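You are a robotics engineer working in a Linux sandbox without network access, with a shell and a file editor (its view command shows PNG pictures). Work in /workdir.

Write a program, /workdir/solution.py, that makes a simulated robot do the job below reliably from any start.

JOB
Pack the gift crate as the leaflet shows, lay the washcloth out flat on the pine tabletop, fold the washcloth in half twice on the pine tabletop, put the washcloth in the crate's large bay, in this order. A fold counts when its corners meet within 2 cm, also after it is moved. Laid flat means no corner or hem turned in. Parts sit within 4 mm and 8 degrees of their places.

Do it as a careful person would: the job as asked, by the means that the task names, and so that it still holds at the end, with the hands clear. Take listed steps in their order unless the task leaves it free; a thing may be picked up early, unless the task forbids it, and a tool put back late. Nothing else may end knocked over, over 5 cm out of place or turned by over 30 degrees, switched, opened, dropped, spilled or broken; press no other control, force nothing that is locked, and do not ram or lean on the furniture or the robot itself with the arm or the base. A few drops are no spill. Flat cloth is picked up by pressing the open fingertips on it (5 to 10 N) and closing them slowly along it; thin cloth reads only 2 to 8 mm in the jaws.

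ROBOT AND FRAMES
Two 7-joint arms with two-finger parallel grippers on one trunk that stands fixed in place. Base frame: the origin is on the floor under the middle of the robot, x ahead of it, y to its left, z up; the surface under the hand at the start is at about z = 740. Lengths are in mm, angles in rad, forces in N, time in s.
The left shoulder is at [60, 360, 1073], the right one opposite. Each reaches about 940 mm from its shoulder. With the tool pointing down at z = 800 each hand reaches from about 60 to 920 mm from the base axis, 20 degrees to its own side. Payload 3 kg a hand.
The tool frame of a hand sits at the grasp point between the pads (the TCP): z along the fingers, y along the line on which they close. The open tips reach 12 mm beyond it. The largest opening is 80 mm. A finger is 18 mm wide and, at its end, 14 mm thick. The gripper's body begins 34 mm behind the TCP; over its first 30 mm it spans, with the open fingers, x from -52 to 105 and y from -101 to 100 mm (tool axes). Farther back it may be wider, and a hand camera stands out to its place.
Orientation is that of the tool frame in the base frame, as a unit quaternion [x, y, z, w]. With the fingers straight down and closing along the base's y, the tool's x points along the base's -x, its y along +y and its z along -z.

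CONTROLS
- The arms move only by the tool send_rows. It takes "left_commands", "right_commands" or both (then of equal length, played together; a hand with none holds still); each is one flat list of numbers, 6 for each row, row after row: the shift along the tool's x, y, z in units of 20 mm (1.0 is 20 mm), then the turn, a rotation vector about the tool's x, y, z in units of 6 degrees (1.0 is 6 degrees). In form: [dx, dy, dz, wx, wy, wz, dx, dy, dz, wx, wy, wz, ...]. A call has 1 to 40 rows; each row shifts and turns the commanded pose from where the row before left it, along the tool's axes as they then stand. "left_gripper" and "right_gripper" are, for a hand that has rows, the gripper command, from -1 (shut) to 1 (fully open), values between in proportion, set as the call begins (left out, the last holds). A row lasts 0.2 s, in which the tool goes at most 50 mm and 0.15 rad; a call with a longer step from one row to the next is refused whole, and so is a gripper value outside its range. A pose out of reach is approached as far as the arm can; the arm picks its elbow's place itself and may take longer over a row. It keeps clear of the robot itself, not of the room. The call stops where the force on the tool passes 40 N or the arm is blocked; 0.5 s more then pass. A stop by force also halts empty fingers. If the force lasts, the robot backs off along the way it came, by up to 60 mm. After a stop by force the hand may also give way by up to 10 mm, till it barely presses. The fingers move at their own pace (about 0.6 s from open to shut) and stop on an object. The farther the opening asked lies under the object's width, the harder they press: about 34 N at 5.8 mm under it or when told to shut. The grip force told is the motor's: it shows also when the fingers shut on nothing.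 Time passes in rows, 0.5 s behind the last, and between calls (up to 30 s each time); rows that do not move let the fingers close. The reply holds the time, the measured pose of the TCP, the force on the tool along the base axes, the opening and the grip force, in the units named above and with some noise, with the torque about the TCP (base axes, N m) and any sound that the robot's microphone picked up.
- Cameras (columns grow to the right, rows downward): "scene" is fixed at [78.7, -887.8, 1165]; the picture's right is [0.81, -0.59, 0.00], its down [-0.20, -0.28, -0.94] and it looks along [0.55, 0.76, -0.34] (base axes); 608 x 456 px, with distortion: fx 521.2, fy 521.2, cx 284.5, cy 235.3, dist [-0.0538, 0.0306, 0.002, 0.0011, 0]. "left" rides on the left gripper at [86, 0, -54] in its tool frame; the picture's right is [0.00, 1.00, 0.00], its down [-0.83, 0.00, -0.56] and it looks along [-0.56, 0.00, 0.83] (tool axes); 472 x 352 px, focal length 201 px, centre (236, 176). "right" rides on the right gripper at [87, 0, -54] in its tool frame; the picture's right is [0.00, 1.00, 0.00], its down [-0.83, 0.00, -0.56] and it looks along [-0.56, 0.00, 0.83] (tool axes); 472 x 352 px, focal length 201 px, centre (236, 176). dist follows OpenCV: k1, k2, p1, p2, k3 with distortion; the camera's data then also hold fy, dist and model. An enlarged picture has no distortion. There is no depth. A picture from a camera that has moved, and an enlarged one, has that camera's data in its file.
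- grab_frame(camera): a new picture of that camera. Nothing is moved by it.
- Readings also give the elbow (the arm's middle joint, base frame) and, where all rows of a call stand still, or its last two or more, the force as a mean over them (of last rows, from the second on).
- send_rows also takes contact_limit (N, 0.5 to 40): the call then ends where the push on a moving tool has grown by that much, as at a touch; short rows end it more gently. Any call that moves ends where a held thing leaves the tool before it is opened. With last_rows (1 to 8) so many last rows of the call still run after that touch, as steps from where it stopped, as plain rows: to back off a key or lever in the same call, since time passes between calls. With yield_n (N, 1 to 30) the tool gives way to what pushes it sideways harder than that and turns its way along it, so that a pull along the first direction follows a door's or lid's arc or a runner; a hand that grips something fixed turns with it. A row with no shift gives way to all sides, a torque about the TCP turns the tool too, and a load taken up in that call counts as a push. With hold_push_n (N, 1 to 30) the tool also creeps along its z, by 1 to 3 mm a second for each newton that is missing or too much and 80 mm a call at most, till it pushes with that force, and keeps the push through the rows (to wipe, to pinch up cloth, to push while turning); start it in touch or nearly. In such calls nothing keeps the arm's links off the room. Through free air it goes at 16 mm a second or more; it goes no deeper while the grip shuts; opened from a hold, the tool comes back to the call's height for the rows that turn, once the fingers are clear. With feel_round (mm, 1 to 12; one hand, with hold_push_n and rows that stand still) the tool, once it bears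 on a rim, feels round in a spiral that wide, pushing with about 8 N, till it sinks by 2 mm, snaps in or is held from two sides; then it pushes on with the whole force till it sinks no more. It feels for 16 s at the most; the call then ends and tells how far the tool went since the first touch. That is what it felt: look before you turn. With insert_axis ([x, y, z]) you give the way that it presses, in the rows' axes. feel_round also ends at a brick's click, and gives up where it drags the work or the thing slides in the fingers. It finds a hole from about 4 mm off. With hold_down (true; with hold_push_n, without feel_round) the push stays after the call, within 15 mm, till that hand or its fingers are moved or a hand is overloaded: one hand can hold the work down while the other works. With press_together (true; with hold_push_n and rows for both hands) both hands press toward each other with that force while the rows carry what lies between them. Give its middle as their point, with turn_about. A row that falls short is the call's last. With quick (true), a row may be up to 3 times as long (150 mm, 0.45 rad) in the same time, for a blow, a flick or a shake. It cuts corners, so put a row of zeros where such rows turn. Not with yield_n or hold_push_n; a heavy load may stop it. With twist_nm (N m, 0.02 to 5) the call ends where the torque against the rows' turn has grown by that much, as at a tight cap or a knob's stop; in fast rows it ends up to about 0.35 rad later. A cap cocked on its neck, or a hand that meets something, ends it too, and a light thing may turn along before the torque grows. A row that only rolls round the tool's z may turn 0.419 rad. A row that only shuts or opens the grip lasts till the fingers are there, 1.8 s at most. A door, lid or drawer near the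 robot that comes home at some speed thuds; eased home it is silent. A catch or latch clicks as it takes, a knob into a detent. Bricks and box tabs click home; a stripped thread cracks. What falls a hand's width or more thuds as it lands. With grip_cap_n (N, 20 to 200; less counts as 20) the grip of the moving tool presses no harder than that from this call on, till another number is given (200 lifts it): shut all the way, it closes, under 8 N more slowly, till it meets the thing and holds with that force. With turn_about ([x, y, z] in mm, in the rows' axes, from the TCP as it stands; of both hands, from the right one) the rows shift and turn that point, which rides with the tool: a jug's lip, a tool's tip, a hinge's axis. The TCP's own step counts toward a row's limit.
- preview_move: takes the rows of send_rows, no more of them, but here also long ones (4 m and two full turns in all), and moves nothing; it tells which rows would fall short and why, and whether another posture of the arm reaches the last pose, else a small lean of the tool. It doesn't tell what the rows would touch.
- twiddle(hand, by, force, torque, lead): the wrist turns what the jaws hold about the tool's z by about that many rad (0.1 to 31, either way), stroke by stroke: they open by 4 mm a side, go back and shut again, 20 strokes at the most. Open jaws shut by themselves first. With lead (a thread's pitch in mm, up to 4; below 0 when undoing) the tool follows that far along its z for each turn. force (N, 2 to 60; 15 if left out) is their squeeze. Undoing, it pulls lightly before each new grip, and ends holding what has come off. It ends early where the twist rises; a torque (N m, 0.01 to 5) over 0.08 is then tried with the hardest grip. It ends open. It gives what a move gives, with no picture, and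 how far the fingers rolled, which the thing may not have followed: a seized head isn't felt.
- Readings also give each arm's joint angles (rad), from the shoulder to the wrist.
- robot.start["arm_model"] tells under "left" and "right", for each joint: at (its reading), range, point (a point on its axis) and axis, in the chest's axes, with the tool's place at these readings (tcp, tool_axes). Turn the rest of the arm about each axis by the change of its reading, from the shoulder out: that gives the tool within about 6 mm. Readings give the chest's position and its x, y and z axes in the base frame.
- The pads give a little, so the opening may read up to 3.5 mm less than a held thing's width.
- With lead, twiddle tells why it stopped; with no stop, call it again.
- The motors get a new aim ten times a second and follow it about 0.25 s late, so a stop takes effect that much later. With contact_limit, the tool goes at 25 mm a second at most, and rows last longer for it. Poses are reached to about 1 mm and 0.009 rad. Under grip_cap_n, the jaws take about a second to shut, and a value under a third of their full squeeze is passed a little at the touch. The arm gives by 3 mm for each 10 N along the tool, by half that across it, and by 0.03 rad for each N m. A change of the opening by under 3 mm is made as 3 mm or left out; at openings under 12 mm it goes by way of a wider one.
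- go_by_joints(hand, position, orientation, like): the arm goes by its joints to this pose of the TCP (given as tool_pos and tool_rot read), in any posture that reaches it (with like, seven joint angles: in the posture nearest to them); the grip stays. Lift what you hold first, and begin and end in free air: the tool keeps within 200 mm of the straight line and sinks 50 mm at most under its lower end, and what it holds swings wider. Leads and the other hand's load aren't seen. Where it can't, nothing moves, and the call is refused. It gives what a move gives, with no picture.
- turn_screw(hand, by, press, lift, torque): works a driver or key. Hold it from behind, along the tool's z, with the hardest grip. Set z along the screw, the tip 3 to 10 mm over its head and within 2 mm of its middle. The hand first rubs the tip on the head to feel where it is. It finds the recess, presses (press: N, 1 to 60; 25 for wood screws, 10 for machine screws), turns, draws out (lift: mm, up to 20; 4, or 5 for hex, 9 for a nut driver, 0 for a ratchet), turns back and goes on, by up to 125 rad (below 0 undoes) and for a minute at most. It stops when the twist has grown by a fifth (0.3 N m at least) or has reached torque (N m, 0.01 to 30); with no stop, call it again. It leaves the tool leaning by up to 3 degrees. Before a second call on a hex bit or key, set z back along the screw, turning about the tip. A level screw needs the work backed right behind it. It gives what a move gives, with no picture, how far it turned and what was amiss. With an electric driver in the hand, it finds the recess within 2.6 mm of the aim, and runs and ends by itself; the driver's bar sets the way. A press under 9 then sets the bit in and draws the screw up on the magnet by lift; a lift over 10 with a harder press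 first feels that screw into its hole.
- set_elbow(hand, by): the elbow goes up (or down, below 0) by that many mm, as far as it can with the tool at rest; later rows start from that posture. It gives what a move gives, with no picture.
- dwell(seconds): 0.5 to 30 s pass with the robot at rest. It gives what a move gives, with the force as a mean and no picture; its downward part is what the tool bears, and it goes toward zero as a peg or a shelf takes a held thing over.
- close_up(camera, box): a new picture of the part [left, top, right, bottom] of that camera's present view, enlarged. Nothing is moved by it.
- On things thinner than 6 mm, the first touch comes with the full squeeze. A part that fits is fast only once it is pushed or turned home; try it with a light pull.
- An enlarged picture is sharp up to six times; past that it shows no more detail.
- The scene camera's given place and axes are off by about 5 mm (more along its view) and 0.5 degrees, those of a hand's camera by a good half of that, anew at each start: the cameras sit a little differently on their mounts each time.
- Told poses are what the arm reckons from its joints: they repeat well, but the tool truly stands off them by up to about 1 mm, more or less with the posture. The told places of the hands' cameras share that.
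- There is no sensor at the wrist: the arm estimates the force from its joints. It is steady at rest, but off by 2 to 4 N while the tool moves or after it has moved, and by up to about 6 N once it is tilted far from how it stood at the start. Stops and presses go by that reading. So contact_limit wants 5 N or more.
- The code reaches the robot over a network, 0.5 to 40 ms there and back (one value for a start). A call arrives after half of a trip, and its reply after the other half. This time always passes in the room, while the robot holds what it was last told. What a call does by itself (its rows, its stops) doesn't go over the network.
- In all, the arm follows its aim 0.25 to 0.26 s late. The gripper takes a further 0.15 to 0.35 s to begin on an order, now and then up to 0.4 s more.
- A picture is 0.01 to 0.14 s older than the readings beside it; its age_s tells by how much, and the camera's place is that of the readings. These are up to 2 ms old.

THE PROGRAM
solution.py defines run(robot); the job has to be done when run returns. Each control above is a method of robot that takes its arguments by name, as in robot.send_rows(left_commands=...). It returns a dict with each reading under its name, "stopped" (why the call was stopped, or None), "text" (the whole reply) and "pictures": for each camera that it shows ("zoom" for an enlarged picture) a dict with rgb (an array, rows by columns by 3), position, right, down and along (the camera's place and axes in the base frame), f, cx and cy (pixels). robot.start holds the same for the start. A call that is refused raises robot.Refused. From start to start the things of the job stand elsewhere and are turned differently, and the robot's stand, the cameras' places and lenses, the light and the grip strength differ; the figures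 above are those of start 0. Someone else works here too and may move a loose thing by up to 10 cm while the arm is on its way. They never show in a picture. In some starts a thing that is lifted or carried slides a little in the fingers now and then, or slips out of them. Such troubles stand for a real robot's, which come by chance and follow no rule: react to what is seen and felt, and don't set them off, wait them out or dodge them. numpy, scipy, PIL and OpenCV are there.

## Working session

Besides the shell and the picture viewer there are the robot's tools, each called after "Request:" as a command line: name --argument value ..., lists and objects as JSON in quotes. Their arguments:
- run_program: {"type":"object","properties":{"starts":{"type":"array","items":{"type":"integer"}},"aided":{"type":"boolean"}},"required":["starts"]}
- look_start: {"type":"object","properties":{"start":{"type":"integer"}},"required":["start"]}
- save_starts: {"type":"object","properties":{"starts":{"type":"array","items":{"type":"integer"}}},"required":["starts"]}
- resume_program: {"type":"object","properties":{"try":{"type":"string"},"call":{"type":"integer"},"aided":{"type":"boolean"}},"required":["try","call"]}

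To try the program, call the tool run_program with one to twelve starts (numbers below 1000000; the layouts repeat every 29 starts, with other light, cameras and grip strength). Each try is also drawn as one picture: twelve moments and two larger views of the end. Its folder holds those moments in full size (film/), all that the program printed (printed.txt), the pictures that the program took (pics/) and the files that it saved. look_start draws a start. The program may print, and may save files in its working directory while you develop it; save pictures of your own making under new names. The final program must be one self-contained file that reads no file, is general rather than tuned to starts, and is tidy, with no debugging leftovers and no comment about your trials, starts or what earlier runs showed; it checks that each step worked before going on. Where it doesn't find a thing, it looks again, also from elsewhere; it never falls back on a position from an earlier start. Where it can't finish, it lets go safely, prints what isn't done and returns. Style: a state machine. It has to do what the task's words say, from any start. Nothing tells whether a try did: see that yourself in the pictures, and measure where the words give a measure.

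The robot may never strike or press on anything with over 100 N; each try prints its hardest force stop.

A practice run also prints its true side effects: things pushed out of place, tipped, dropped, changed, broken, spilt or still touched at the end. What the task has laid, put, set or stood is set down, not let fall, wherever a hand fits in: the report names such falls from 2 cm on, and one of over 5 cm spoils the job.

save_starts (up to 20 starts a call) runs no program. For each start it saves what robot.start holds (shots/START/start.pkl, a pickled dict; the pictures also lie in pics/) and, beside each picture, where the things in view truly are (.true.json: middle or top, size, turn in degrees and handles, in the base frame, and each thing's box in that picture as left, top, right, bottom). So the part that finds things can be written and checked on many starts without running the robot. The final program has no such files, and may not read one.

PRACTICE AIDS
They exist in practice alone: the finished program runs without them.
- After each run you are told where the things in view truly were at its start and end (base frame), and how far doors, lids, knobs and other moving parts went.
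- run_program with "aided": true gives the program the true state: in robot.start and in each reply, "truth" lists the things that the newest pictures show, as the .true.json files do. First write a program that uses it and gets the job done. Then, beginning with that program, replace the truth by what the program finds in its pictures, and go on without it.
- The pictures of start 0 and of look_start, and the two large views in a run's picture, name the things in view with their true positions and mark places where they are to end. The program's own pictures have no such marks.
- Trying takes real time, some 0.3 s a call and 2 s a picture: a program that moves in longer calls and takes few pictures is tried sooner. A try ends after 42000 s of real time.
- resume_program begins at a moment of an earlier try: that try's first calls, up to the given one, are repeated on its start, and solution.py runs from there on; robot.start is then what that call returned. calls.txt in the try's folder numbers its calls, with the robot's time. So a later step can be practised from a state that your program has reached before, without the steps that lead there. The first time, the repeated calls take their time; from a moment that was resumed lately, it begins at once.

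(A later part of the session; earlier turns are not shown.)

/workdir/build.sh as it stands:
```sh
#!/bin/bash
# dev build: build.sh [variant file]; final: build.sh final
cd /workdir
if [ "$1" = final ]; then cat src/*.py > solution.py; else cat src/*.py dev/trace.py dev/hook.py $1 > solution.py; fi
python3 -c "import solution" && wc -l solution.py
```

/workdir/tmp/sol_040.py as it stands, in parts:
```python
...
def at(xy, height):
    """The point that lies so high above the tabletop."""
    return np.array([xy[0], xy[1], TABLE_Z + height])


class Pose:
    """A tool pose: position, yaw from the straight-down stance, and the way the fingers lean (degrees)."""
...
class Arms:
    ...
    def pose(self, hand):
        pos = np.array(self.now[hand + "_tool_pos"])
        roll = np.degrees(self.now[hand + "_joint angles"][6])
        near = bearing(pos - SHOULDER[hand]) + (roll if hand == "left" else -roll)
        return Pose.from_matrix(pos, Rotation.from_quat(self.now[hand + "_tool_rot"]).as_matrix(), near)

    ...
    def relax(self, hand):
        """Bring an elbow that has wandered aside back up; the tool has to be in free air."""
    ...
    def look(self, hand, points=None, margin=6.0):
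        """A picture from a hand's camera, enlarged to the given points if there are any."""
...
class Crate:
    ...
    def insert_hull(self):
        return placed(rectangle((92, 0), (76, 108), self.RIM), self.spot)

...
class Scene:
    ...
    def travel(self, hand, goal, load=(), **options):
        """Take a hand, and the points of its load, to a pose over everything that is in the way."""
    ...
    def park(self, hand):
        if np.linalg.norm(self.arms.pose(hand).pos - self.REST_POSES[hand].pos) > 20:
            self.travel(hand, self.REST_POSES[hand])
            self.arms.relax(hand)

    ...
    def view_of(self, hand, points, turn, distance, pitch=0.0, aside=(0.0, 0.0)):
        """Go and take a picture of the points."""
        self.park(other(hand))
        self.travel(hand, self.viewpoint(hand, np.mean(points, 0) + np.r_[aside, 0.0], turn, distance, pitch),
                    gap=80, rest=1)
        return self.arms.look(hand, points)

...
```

```bash
cd /workdir && cat src/f_pack.py; sed -n 173,242p src/e_scene.py
```

```text
# ---------------------------------------------------------------- packing the crate

class Packer:
    """The steps that bring one part after another to its seat."""
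    GRIP_N, SQUEEZE = 30, 6.5       # jaws told to shut all the way would shoot a slipping ball off
    SEARCH = [np.zeros(2)] * 2 + [radius * heading(angle) for radius, step in ((1.3, 90), (2.5, 45))
                                  for angle in range(0, 360, step)]
    WIGGLE = 3.2                    # how far an end of the divider may be off its slot

    def __init__(self, scene):
        self.scene, self.arms, self.crate = scene, scene.arms, scene.crate
        self.move = self.hold = None
        self.first_gap = 0.0    # of the jaws, as they took the part
        self.doubted = None     # the part for whose sake the crate was last looked for anew

    def next_part(self):
        return next((part for part in self.scene.parts if not part.packed), None)

    def ways(self, part):
        """Kinds of transfer that bring the part nearer to its seat, from the most direct to the most roundabout."""
        scene, posture = self.scene, part.posture
        bodies = scene.bodies(but=part)
        if posture is part:
            spots = [spot for spot in scene.free_spots(part, True, 1) if np.linalg.norm((spot - part.spot)[:2]) > 15]
            direct = Transfer.level(part, [self.crate.spot_of(part.seat)], bodies, final=True)
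            aside = Transfer.level(part, spots or scene.free_spots(part, False, 2), bodies)
            yield from (aside, direct) if part.may_lean(part.spot) else (direct, aside)
        else:
            free = scene.free_spots(part)
            yield Transfer.righting(posture, part.spot, free, bodies)
            tilt = 90.0 * (posture.tilt > 100)
            if tilt:
                yield Transfer.righting(posture, part.spot, free[:3], bodies, tilt)
            turned = (spot + (0, 0, yaw, 0) for spot in free for yaw in (90, 270, 0, 180))
            handy = (spot for spot in turned if any(Transfer.righting(posture, spot, [spot], bodies, tilt)))
            yield Transfer.level(posture, list(itertools.islice(handy, 4)), bodies)
        if any(grips_at(hand, posture, part.spot, scene.fixtures()) for hand in HANDS):
            for neighbour in sorted(scene.loose(but=part),
                                    key=lambda thing: np.linalg.norm((thing.spot - part.spot)[:2])):
                if neighbour.spot[3] == 0:
                    yield Transfer.level(neighbour.posture, scene.free_spots(neighbour, True)[-3:],
                                         scene.bodies(but=neighbour))

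    def plan(self):
        """Choose the next transfer, if there is one."""
        choices = (min(ways, key=lambda way: way.cost, default=None) for ways in self.ways(self.next_part()))
        self.move = next(filter(None, choices), None)
        return self.move

    def nudge(self):
        """Press the shut fingers on the next part and draw it out of a place where no grip fits."""
        part, scene = self.next_part(), self.scene
        hand, bodies = scene.nearer_hand(part.spot), scene.bodies(but=part)
        top, skin = placed(UP * part.posture.height, part.spot), Gripper.skin(0)
        hull = placed(part.posture.hull() * (1, 1, 0) + UP * 14, part.spot)
        walls = [body for body in bodies if body.distance(at(part.spot, part.spot[3])) > 1]
        way = max((np.r_[30 * heading(angle), 0.0] for angle in range(0, 360, 15)),
                  key=lambda way: clearance(hull + way, walls).min() - 99 * (~scene.table.holds(hull + 2 * way)).any())
        poses = [leaned_to_reach(hand, Pose(top + UP * TIP - way / 4, yaw, heading(yaw) * pitch))
                 for yaw in allowed_yaws(hand, top, bearing(way), 30) for pitch in (0, -20)]

        def room(pose):
            return min(clearance(pose.shifted(way * share).place(skin), bodies).min() for share in (0, 0.5, 1))

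        def merit(pose):
            return min(room(pose), 3) + abs(pose.rot[:, 1] @ unit(way)) - np.linalg.norm(pose.lean) / 20

        press = max(poses, key=merit)
        if room(press) < 0.5:
            raise Trouble(f"no finger fits to the {part.name}")
        scene.park(other(hand))
        scene.travel(hand, press.shifted(UP * 20), gap=0)
        part.upset = True
        if self.arms.move({hand: press.shifted(UP * -10)}, step=3, contact_limit=6):
            press = self.arms.pose(hand).shifted(UP * -3.5)
            self.arms.move({hand: [press, press.shifted(way)]}, step=4)
        self.arms.move({hand: self.arms.pose(hand).shifted(UP * 50)}, step=15)

    def sight_part(self):
        """Measure the part anew from just above it."""
        part, hand = self.move.part, self.move.hand
        view = self.arms.look(hand, placed(part.hull(15.0), part.spot))
        spot, share = part.measure([view], part.spot, self.scene.screens(hand, but=part), (7.0, 4.0, 2.0, 1.2))
        moved = np.linalg.norm(spot[:2] - part.spot[:2]) + abs(spot[2] - part.spot[2]) / 3
        if moved > 8 or share < 0.25 or part.shows_at(view, colours(view, self.scene.white[hand]), spot) < 0.25:
            raise Trouble(f"the {part.name} is not where it was")
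        part.spot = spot

    def take_pose(self):
        move = self.move
        return grip_pose(move.part, move.part.spot, move.take.yaw + move.part.spot[2] - move.start[2], move.pitch)

    def pick(self):
        part, hand, arms = self.move.part, self.move.hand, self.arms
        self.scene.park(other(hand))
        above = self.take_pose().raised_to(part.spot[3] + part.height + 32)
        self.scene.travel(hand, above, gap=self.move.take_gap, rest=1)
        self.sight_part()
        if isinstance(part, Divider) and part.spot[3] == part.REST:
            self.scene.rest = part.rest()
        take = self.take_pose()
        if arms.move({hand: [take.raised_to(part.spot[3] + part.height + 20), take]}, step=5, contact_limit=9):
            raise Trouble(f"the fingers met something above the {part.name}")
        arms.shut(hand, self.move.width - self.SQUEEZE, self.GRIP_N)
        self.first_gap = arms.gap(hand)
        self.hold = Hold(Hold.of(part.spot, take).rot, Hold.of(part.spot, arms.pose(hand)).pos * [1, 0, 1])
        self.check_grip()
        arms.move({hand: arms.pose(hand).shifted(UP * 22)}, step=11)
        self.check_grip(1.2)

    def holding(self):
        return self.hold is not None and -4.5 < self.arms.gap(self.move.hand) - self.move.width < 3.0

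    def check_grip(self, give=np.inf):
        """Jaws that have closed by more than `give` since they took the part have it by their tips only."""
        if not self.holding() or self.first_gap - self.arms.gap(self.move.hand) > give:
            raise Trouble(f"the {self.move.part.name} is not firmly in the jaws")

    def held(self, points):
        """Points of the held part in the base frame."""
        return self.arms.pose(self.move.hand).place(self.hold.in_tool(points))

    def held_spot(self):
        foot, ahead = self.held([(0, 0, 0), (1, 0, 0)])
        return np.r_[foot[:2], bearing(ahead - foot), foot[2] - TABLE_Z]

    def pose_over(self, spot, height, like):
        """The pose near `like` that holds the part upright over the spot, with its foot at this height."""
        yaw = bearing((like.rot @ self.hold.rot)[:, 0])
        if len(self.move.part.yaws) > 1:
            yaw += wrap(spot[2] - yaw, 180)
        return self.hold.pose_for(np.r_[spot[:2], yaw, height], like.yaw)

    def seat_pose(self, height, offset=(0.0, 0.0)):
        spot = self.crate.spot_of(self.move.part.seat + np.r_[offset, 0.0, 0.0])
        return self.pose_over(spot, height, self.move.leave)

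    def carry_to(self, pose):
        part = self.move.part
        self.scene.travel(self.move.hand, pose, self.hold.in_tool(part.hull()), but=part, step=30, rest=1)
        self.check_grip()

    def carry(self):
        part, hand = self.move.part, self.move.hand
        self.carry_to(self.seat_pose(Crate.RIM + 16))
        self.check_grip(1.4)
        if not self.scene.sight_crate(hand, 5.0, part.solids(self.held_spot())) and part is not self.doubted:
            self.doubted = part
            raise Trouble("the crate does not show where it was")

    def lower(self, pose):
        """Feel down toward the pose; returns how high the part's foot then is."""
        self.arms.move({self.move.hand: pose}, step=3, contact_limit=8)
        return self.held_spot()[3]

    def slanted(self, height, rise, along, right, left):
        """The pose with the divider's right end this high, its left end `rise` higher, each so far off its slot."""
        half, pose = self.move.part.half[0], self.seat_pose(height, (right, along))
        pivot = placed((self.move.part.seat[0] + right, along - half, height), self.crate.spot)
        turn = Rotation.from_rotvec(about_z(self.crate.spot[2]) @ (rise, 0, right - left) / (2 * half)).as_matrix()
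        return Pose.from_matrix(pivot + turn @ (pose.pos - pivot), turn @ pose.rot, pose.yaw)

    def ease_in(self):
        """The slots leave the divider a millimetre: wiggle its right end in, move it to the wall, then the left end."""
        wiggle = itertools.cycle((self.WIGGLE, -self.WIGGLE))
        stops = [(height, 17, 3.0, next(wiggle), 0) for height in np.linspace(45, 33, 8)]
        stops += [(31, 17, along, next(wiggle), 0) for along in np.linspace(2.0, -3.0, 5)] + [(29, 17, -4.0, 0, 0)]
        stops += [(29, rise, -5.0, 0, next(wiggle)) for rise in np.linspace(16, 3, 8)]
        self.arms.move({self.move.hand: self.slanted(48, 17, 3.0, 0, 0)}, step=8)
        if self.arms.move({self.move.hand: [self.slanted(*stop) for stop in stops]}, step=1.3, contact_limit=14):
            raise Trouble("the divider has jammed")
        self.crate.spot = self.crate.spot_of(np.array([0.0, -4.5, 0.0, 0.0]))      # the wall gives way

    def insert(self):
        part, hand, seat = self.move.part, self.move.hand, self.move.part.seat
        hover, offsets = Crate.INSERT + 12, self.SEARCH
        if isinstance(part, Divider):
            self.ease_in()
            hover, offsets = 26.0, self.SEARCH[:2]
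        for attempt, offset in enumerate(offsets):
            self.arms.move({hand: self.seat_pose(hover, offset)}, step=8)
            depth = self.lower(self.seat_pose(seat[3] - 6, offset))
            self.check_grip()
            if not seat[3] - 4 < depth < Crate.INSERT + 11:
                break       # nothing is under it, or something other than the insert
            if depth < seat[3] + (8.5 if attempt else 2):       # it may have slid down in the jaws
                self.release(self.move.leave_gap)
                part.spot, part.packed = self.crate.spot_of(seat), True
                return
            hover = depth + 12
        raise Trouble(f"the {part.name} does not go in")

    def set_down(self):
        """Leave the part at a spot on its way."""
        part, leave = self.move.part, self.move.leave
        self.carry_to(leave.shifted(UP * 22))
        self.lower(leave.shifted(UP * -8))
        self.check_grip()
        if self.arms.pose(self.move.hand).pos[2] > leave.pos[2] + 14:
            raise Trouble(f"something is under the {part.name}")
        self.release(self.move.leave_gap)
        part.spot, part.upright.upset = self.move.goal, part is not part.upright or part.may_lean(self.move.start)

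    def release(self, gap):
        hand, top = self.move.hand, self.held(self.move.part.hull())[:, 2].max() - TABLE_Z
        self.arms.wait(hand, gap=max(gap, 13.0))
        self.hold = None
        self.arms.move({hand: self.arms.pose(hand).raised_to(top + 32)}, step=15)

    def put_back(self):
        """Stand what the hand still holds where it was taken from, and lift the hand clear."""
        if self.move is None:
            return
        part, hand = self.move.part, self.move.hand
        part.upright.upset = True
        try:
            if self.holding():
                self.carry_to(self.pose_over(part.spot, part.spot[3] + 30, self.move.take))
                self.lower(self.pose_over(part.spot, part.spot[3] - 8, self.move.take))
        finally:
            if self.hold is not None:
                if self.holding():
                    self.lower(self.arms.pose(hand).raised_to(part.grip_height - 4))
                part.spot = np.r_[self.held_spot()[:3], part.spot[3]]
                self.release(self.move.width + Transfer.SEAT_PLAY)
            self.move = None

    def review_seats(self):
        """See that the packed parts stand in their pockets; one that does not counts as loose again."""
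        scene, crate = self.scene, self.crate
        area = np.vstack([crate.insert_hull(), crate.insert_hull() + UP * 60])
        views = [scene.view_of("right", area, turn, 240) for turn in (170, 20)]
        scene.sight_crate("right", 7.0)
        palettes = [colours(view, scene.white["right"]) for view in views]
        for part in [part for part in scene.parts if part.packed and type(part) in Crate.POCKETS]:
            seat = crate.spot_of(part.seat)
            _, share = part.measure(views, seat, crate.contents(but=part) + crate.solids(), (3.0, 2.0, 1.2))
            if share < 0.3 or max(part.shows_at(view, palette, seat) for view, palette in zip(views, palettes)) < 0.4:
                part.packed, part.upset = False, True
        area = np.vstack([rectangle(middle, (215, 135), TABLE_Z + up) for up in (0, 50)])
        views = [self.view_of(hand, area, 80 * (beside < 0), 340, -15, (aside, 0)) for aside in (60, -70)]
        palettes = [colours(view, self.white[hand]) for view in views]
        return views, palettes, Grid(middle - (290, 200), middle + (290, 200), 2.0)

    def search(self, part, postures, views, palettes, grid):
        """The best sign of the part on the grid, in any of these postures."""
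        far = 0.0 if part.spot is None else np.linalg.norm(grid.xy - part.spot[:2], axis=-1)
        signs = [Sign(0.0, 0.0, None, part)]
        for posture, (floor, allowed) in itertools.product(postures, self.floors(grid, part)):
            score, spot = posture.find(views, palettes, grid, floor, allowed * (1 - 0.35 * ramp(far, 110, 150)))
            if score > 0.6:
                spot, share = posture.measure(views, spot)
                signs.append(Sign(min(score, share / 0.3), score * share, spot, posture))
        return max(signs, key=lambda sign: sign.weight)

    def find_parts(self):
        """Look for the loose parts to the crate's right, in it and to its left, till all are found beyond doubt."""
        best = {part: Sign(0.0, 0.0, None, part) for part in self.parts if not part.packed}
        last = next(iter(best)).spot
        for beside in sorted((-245.0, 0.0, 240.0),
                             key=lambda y: y if last is None else abs(self.crate.spot[1] + y - last[1])):
            pictures = self.survey(beside)
            for part in [part for part in best if best[part].sure < 1]:
                sign = self.search(part, [part] if part.spot is None else part.postures(), *pictures)
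                best[part] = max(best[part], sign, key=lambda sign: sign.sure)
            if all(sign.sure >= 1 for sign in best.values()):
                break
        for part, sign in best.items():
            if sign.sure < 0.6:
                raise Trouble(f"the {part.name} is nowhere to be seen")
            part.upset |= part.spot is not None and np.linalg.norm((sign.spot - part.spot)[:2]) > 6
            if part.upset or part.spot is None:
                part.spot, part.posture = sign.spot, sign.posture
        for part in best:
            if part.upset and not isinstance(part, Divider):
                self.examine(part)
            part.upset = False

    def examine(self, part):
        """Look closely at a part that may have fallen over, to learn how it stands or lies."""
        hand, reach = self.nearer_hand(part.spot), part.posture.radius + 12
        area = np.vstack([placed(rectangle((0, 0), (reach, reach), up), part.spot) for up in (0, part.posture.height)])
        views = [self.view_of(hand, area, turn, self.CLOSE, pitch) for turn, pitch in ((170, 0), (60, 25), (0, 0))]
        palettes = [colours(view, self.white[hand]) for view in views]
        grid = Grid(part.spot[:2] - reach - 20, part.spot[:2] + reach + 20, 2.0)
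        sign = self.search(part, part.postures(), views, palettes, grid)
        if sign.sure < 0.6:
            raise Trouble(f"the {part.name} does not show from near by")
        part.spot, part.posture = sign.spot, sign.posture
        if isinstance(part, Ball):
            self.examine_ball(part, hand, area, views)

    def examine_ball(self, ball, hand, area, views):
        """Its band tells its axis, and seen along the band its flat foot shows in the outline."""
        def slant(stance):
            pose = self.viewpoint(hand, area.mean(0), stance[0], self.CLOSE, stance[1])
            free = clearance(pose.place(Gripper.skin(80)), self.bodies()).min() > 14 and reach_left(hand, pose) > 0
            return abs(unit(pose.place(CAMERA) - middle) @ axis) if free else 1.0

        middle = placed(UP * ball.DOME, ball.spot)
        middle, _ = ball.fit_body(views, middle, ball.band_axis(views, middle))
        axis = ball.band_axis(views, middle)
        if axis[2] < np.cos(np.radians(ball.steady)):
            turn, pitch = min(itertools.product(range(-90, 181, 15), (0, 10, 20, 30)), key=slant)
            side = self.view_of(hand, area, turn, self.CLOSE, pitch)
            axis = max((axis, -axis), key=lambda way: ball.fit_body([side], middle, way)[1])
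            middle, _ = ball.fit_body(views + [side], middle, axis)
            ball.posture = ToppledBall(ball, np.degrees(np.arccos(axis[2])))
            ball.spot = np.r_[middle[:2], bearing(axis), ball.spot[3]]
```

```bash
cd /workdir && cat dev/trace.py; grep -n "^class View" -A62 src/a_base.py src/b_see.py | cut -d- -f3- | head -90; grep -n "def look" -A22 src/a_base.py; sed -n 129,170p src/b_see.py; grep -n "def pattern" -A8 src/c_things.py; grep -n "def leaflet_parts" -A14 src/*.py
```

```text
# ---- development tracing (not part of the final program)
import pickle as _pk, time as _tm
class Tracer:
    def __init__(s,robot):
        s.r=robot; s.start=robot.start; s.Refused=robot.Refused; s.n=0; s.seen=set(); s.truth={}; s.t0=_tm.time(); s.read=robot.start; s._tr(robot.start)
    def _tr(s,r):
        s.last=r.get('truth') or []
        for t in s.last: s.truth[t['name']]=t
    def __getattr__(s,name):
        def f(**kw):
            try: r=getattr(s.r,name)(**kw)
            except s.r.Refused as e:
                print('   REFUSED',name,e); raise
            s.n+=1; s._tr(r)
            if name in('grab_frame','close_up'):
                p=dict(list(r['pictures'].values())[0]); p['cam']=kw['camera']; p['truth']=r.get('truth'); p['read']={k:v for k,v in s.read.items() if k not in('pictures','truth','text','arm_model')}
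                p['rgb']=cv2.imencode('.png',p['rgb'])[1]
                _pk.dump(p,open('c%03d.pkl'%s.n,'wb')); print('  #%d %s %s'%(s.n,name,kw))
            elif 'time' in r:
                s.read=r
                o='  #%d t%.1f'%(s.n,r['time'])
                for h in HANDS:
                    if h+'_commands' in kw or kw.get('hand')==h:
                        a=Arms(s); a.now=r; p=a.pose(h)
                        o+=' %s[%d] %s y%.1f l%s F%s g%.1f'%(h[0].upper(),len(kw.get(h+'_commands',[]))//6,r[h+'_tool_pos'],p.yaw,np.round(p.lean,1).tolist(),np.round(a.force(h),1).tolist(),r[h+'_finger_gap'])
                o+=' '+' '.join('%s=%s'%(k,v) for k,v in kw.items() if 'comm' not in k and 'gripper' not in k)
                if r['stopped']: o+=' STOP '+str(r['stopped'])
                ex=[l for l in r['text'].split('\n') if not l.startswith(('time','left_','right_','chest','left joints','right joints'))]
                if ex: o+=' TXT '+' | '.join(ex)
                print(o.replace(', ',','))
                for t in r.get('truth') or []:
                    if 'foot_top_z' in t:
                        k=(t['name'],tuple(t['centre']),t['yaw'],t['tilt'])
                        if k not in s.seen and s.n>3: print('        ~',t['name'],np.int32(t['centre']).tolist(),'y%d t%d'%(t['yaw'],t['tilt']))
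                        s.seen.add(k)
                    if t['name']=='washcloth' and t['own_corners']!=s.__dict__.get('lc'):
                        s.lc=t['own_corners']; print('        cloth',str(np.int32(t['own_corners']).tolist()).replace(', ',','),t.get('lies_open'),t['top_z'],{k:v for k,v in t.items() if k not in('own_corners','corners','name','box','centre','top_z','lies_open')} or '')
            return r
        return f

def _pad():
    print(' '*2100)
def _start_no():
    import os,re
    m=re.search(r'start(\d+)',os.getcwd())
    return int(m.group(1))
src/a_base.py:143:class View:
    """A picture with its camera."""

    def __init__(self, picture, mount=None):
        self.rgb = picture["rgb"]
        self.f, self.centre = picture["f"], np.array([picture["cx"], picture["cy"]]) - 0.5
        self.told_pos = np.array(picture["position"], float)
        axes = np.column_stack([picture[k] for k in ("right", "down", "along")])
        self.told_axes = Rotation.from_matrix(axes).as_matrix()
        self.correct(np.zeros(6) if mount is None else mount)

    def correct(self, mount):
        """Apply the camera's error on its mount: a shift and a turn in its own axes."""
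        self.pos = self.told_pos + self.told_axes @ mount[:3]
        self.axes = self.told_axes @ Rotation.from_rotvec(mount[3:]).as_matrix()

    def pixels(self, points):
        seen = (np.asarray(points, float) - self.pos) @ self.axes
        return seen[..., :2] / np.maximum(seen[..., 2:], 1e-3) * self.f + self.centre

    def shows(self, points, margin=0.0):
        px = self.pixels(points)
        return np.all((px >= margin) & (px <= np.array(self.rgb.shape[1::-1]) - 1 - margin), -1)

    def behind_fingers(self, points):
        """Whether the points lie in the part of the picture that the hand itself takes up."""
        seen = (np.asarray(points, float) - self.pos) @ self.axes
        return seen[..., 1] > 0.2 * seen[..., 2]

    @staticmethod
    def read(image, pixels):
        px = np.clip(pixels, -1e4, 1e4).astype(np.float32)
        return cv2.remap(image, px[..., 0], px[..., 1], cv2.INTER_LINEAR, borderMode=cv2.BORDER_REPLICATE)

    def sample(self, points, image=None):
        return self.read(self.rgb if image is None else image, self.pixels(points))


class Grid:
    """A raster over the table: rows run along x, columns along y."""

    def __init__(self, low, high, step=1.0):
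        self.low, self.step = np.array(low, float), step
        self.xy = np.stack(np.meshgrid(*(np.arange(a, b, step) for a, b in zip(low, high)), indexing="ij"), -1)

    def level(self, height):
        return np.concatenate([self.xy, np.full_like(self.xy[..., :1], TABLE_Z + height)], -1)

    def to_table(self, cells):
        """OpenCV's (column, row) as (x, y)."""
        return np.asarray(cells, float)[..., ::-1] * self.step + self.low

    def read(self, image, xy):
        cells = np.moveaxis((np.asarray(xy, float) - self.low) / self.step, -1, 0)
        return ndimage.map_coordinates(image.astype(np.float32), cells.reshape(2, -1), order=1).reshape(cells.shape[1:])


# ---------------------------------------------------------------- the robot

class Arms:
    """The robot's controls in terms of poses in the base frame."""

    def __init__(self, robot):
297:    def look(self, hand, points=None, margin=6.0):
298-        """A picture from a hand's camera, enlarged to the given points if there are any."""
299-        if points is None:
300-            return View(self.robot.grab_frame(camera=hand)["pictures"][hand], self.mount[hand])
301-        whole = self.camera_at(hand, self.pose(hand))
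302-        size = np.array(whole.rgb.shape[1::-1])
303-        px = whole.pixels(points)
304-        low = np.clip(px.min(0) - margin, 0, size - 24)
305-        high = np.clip(px.max(0) + margin, low + 24, size)
306-        reply = self.robot.close_up(camera=hand, box=[int(v) for v in np.r_[low, high]])
307-        return View(reply["pictures"]["zoom"], self.mount[hand])
308-
309-    def camera_at(self, hand, pose):
310-        """Where a hand's camera would be, with the tool at this pose."""
311-        start = self.robot.start
312-        view = View(start["pictures"][hand])
313-        turn = pose.rot @ Rotation.from_quat(start[hand + "_tool_rot"]).as_matrix().T
314-        view.told_pos = pose.pos + turn @ (view.told_pos - start[hand + "_tool_pos"])
315-        view.told_axes = turn @ view.told_axes
316-        view.correct(self.mount[hand])
317-        return view
def colours(view, white):
    """How well each pixel matches each colour of the job, from 0 to 1; `white` is the camera's tone for white."""
    _, redness, blueness = np.moveaxis(tones(view, 1.0) - white, -1, 0)
    rosy = redness / 2 + 0.55 * blueness        # zero for white and for pine of any shade
    lit = ramp(brightness(view), 10, 22)
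    unclipped = ramp(view.rgb.max(2).astype(float), 252, 244)
    return {
        "green": ramp(rosy, -0.2, -0.35) * ramp(blueness, 0.05, -0.05) * lit,
        "blue": ramp(blueness, 0.08, 0.18) * ramp(redness, -0.2, -0.4) * lit,
        "pink": ramp(rosy, 0.2, 0.35) * ramp(blueness, 0.0, 0.08) * ramp(redness / 2 - blueness, -0.02, 0.06) * lit,
        "purple": ramp(blueness, 0.1, 0.3) * ramp(redness, -0.25, -0.05) * lit
                  * ramp(blueness - redness / 2, -0.25, -0.1),
        "red": ramp(rosy, 0.25, 0.45) * ramp(blueness, 0.0, -0.08) * lit,
        "orange": ramp(blueness, -0.5, -0.65) * ramp(rosy, 0.1, 0.04) * lit,
        "white": ramp(np.hypot(redness / 2, blueness), 0.16, 0.07) * lit,
        "pale": ramp(rosy, -0.01, -0.08) * ramp(rosy, -0.35, -0.22) * ramp(blueness, 0.0, -0.1) * lit
                * ramp(redness, 0.5, 0.35) * (0.6 + 0.4 * unclipped),
        "brown": ramp(rosy, 0.04, 0.1) * ramp(blueness, -0.25, -0.42) * lit,
        "pine": ramp(np.abs(rosy), 0.15, 0.09) * ramp(blueness, -0.14, -0.22) * unclipped + (1 - unclipped) * 0.8,
    }


def edge_directions(image, softness):
    """The gradient of a raster along x and y, with all but the faintest edges brought to the same strength."""
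    slopes = np.stack([ndimage.gaussian_filter(image, 0.9, order=order) for order in ((1, 0), (0, 1))], -1)
    return slopes / (np.linalg.norm(slopes, axis=-1, keepdims=True) + softness)


def dark_lines(view, scale):
    """How much darker than its surroundings each place is, spread by a millimetre; `scale` is pixels to the mm."""
    grey = cv2.GaussianBlur(view.rgb.max(2), (0, 0), 0.15 * scale)
    darker = np.log(cv2.medianBlur(grey, int(1.5 * scale) * 2 + 1) + 6.0) - np.log(grey + 6.0)
    return cv2.GaussianBlur(ramp(darker, 0.02, 0.25), (0, 0), 0.8 * scale)


def mosaic(views, images, points):
    """The mean of what the views show at the points."""
    shown = [view.shows(points) & ~view.behind_fingers(points) for view in views]
    total = sum(view.sample(points, image) * own for view, image, own in zip(views, images, shown))
    return (total / np.maximum(sum(shown), 1)).astype(np.float32)


176:    def pattern(self):
177-        return (84, "white", disc(0, 9, 0.6)), (84, "white", disc(15, 20, -0.4)), (62, "orange", disc(11, 16, 0.6))
178-
179-    def lying_pattern(self):
180-        return ((28, "orange", stripe(-40, -30, 10, 0.25)), (28, "white", stripe(-24, 2, 10, 0.4)),
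181-                (28, "orange", stripe(8, 22, 10, 0.25)), (24, "white", stripe(30, 40, 7, 0.3)),
182-                (24, "white", patch((42, 17), 0, (6, 12), -0.6)), (28, "white", stripe(8, 22, 10, -0.2)))
183-
184-
--
191:    def pattern(self):
192-        return ((58, "white", disc(0, 8, 0.8)), (58, "white", disc(13, 19, -0.8)), (8, "red", disc(0, 9, 0.6)),
193-                (50, "orange", disc(11, 18, -0.6)))
194-
195-    def lying_pattern(self):
196-        return ((14, "red", stripe(-27, 1, 6, 0.55)), (14, "white", stripe(5, 27, 6, 0.45)),
197-                (14, "white", patch((29, 10), 0, (5, 11), -0.3)), (14, "red", patch((29, 10), 0, (5, 11), -0.6)))
198-
199-
--
209:    def pattern(self):
210-        return (25.5, self.colour, disc(0, 21, 1.0)), (25.5, self.colour, disc(28, 36, -0.8))
211-
212-    def solids(self, spot):
213-        return [Solid(spot, (0, 0), self.half, self.height, self.radius, self.DOME)]
214-
215-    def outline(self, eye):
216-        middle = UP * self.height / 2
217-        far = np.linalg.norm(eye - middle)
--
254:    def pattern(self):
255-        return ((40, "pale", patch((26, 10), 0, (-99, 0), 1.85)), (40, "pale", patch((10, 10), 0, (-99, 0), -1.3)),
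256-                (40, "pale", patch(self.half, 0, (2, 8), -0.7)))
257-
258-    def lying_pattern(self):
259-        return ((24, "pale", patch((18, 26), 0, (-99, 0), 1.85)), (24, "pale", patch((18, 10), 0, (-99, 0), -1.3)),
260-                (24, "pale", patch((20, 28), 0, (2, 8), -0.7)))
261-
262-    def solids(self, spot):
--
288:    def pattern(self):
289-        return ((12, "brown", patch((96, 2), 0, (-99, 0), 0.3)), (27, "brown", patch((96, 2), 0, (-99, 0), 0.5)),
290-                (47, "brown", patch((30, 2), 0, (-99, 0), 0.2)), (16, "brown", patch((85, 12), 0, (15, 23), -0.7)))
291-
292-    def solids(self, spot):
293-        return [Solid(spot, (0, 0), (half, 2.5), top) for half, top in ((97, self.SHOULDER), (36, 44), (30, 52))]
294-
295-    def rest(self):
296-        """The plate with a pair of posts at each end that it stands on."""
--
332:    def pattern(self):
333-        return self.upright.lying_pattern()
334-
335-    def solids(self, spot):
336-        return [Solid(spot, (0, 0), self.half, self.height)]
337-
338-    def outline(self, eye):
339-        return np.roll(self.upright.outline(np.roll(eye - self.foot, -1)), 1, -1) + self.foot
340-
src/c_things.py:367:def leaflet_parts():
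src/c_things.py-368-    """The parts in the leaflet's order, each with its seat in the crate's frame (x, y, yaw, height of its foot)."""
src/c_things.py-369-    return [Divider("divider", (32, 0, 90, 5.5)),
src/c_things.py-370-            Soap("soap", (128, -52, 90, 24)), Balm("lip balm", (128, 16, 0, 24)), Bottle("bottle", (128, 66, 0, 24)),
src/c_things.py-371-            Ball("blue", (68, 0, 0, 24)), Ball("green", (68, -63, 0, 24)), Ball("pink", (68, 63, 0, 24))]
src/c_things.py-372-
src/c_things.py-373-
src/c_things.py-374-# ---------------------------------------------------------------- the crate
src/c_things.py-375-
src/c_things.py-376-class Crate:
src/c_things.py-377-    """The crate with its white insert; x runs from the large bay to the insert."""
src/c_things.py-378-    HALF, INNER, RIM, FLOOR, INSERT = (164.0, 104.0), (158.0, 98.0), 40.0, 5.0, 35.0
src/c_things.py-379-    BAY, BAY_HALF = (-64.5, 0.0), (92.5, 97.0)
src/c_things.py-380-    POCKETS = {Soap: ((13.0, 29.0), 0.0), Balm: ((10.5, 10.5), 10.5), Bottle: ((18.0, 18.0), 18.0),
src/c_things.py-381-               Ball: ((21.25, 21.25), 21.25)}
```

```bash
cd /workdir && cat > dev/v8.py <<'E'
def variant(J,n):
    ins=J.insert; sc=J.scene; out=[]
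    def pack(v):
        d=dict(vars(v)); d['rgb']=cv2.imencode('.png',v.rgb)[1]; return d
    def insert():
        nxt=ins()
        k=sum(p.packed for p in sc.parts)
        if k in (1,3,4,5,6,7):
            sc.park('left'); vs=[]
            for xy in ((620,-120),(690,-20),(540,-220)) if k>4 else ((620,-120),):
                sc.travel('right',Pose(at(xy,340)),gap=80); sc.arms.relax('right'); vs.append(pack(sc.arms.look('right')))
            out.append(dict(k=k,views=vs,spot=sc.crate.spot,white=sc.white['right'],truth=dict(J.robot.truth)))
            if k>4:
                sc.view_of('right',sc.crate.insert_hull(),0,220)
                out[-1]['near']=pack(sc.arms.look('right',sc.crate.insert_hull())); out[-1]['pose']=(sc.arms.pose('right').pos,sc.arms.pose('right').rot)
            _pk.dump(out,open('stages.pkl','wb'))
        return J.finish if k==7 else nxt
    J.insert=insert
E
./build.sh dev/v8.py
```

```text
2415 solution.py
```

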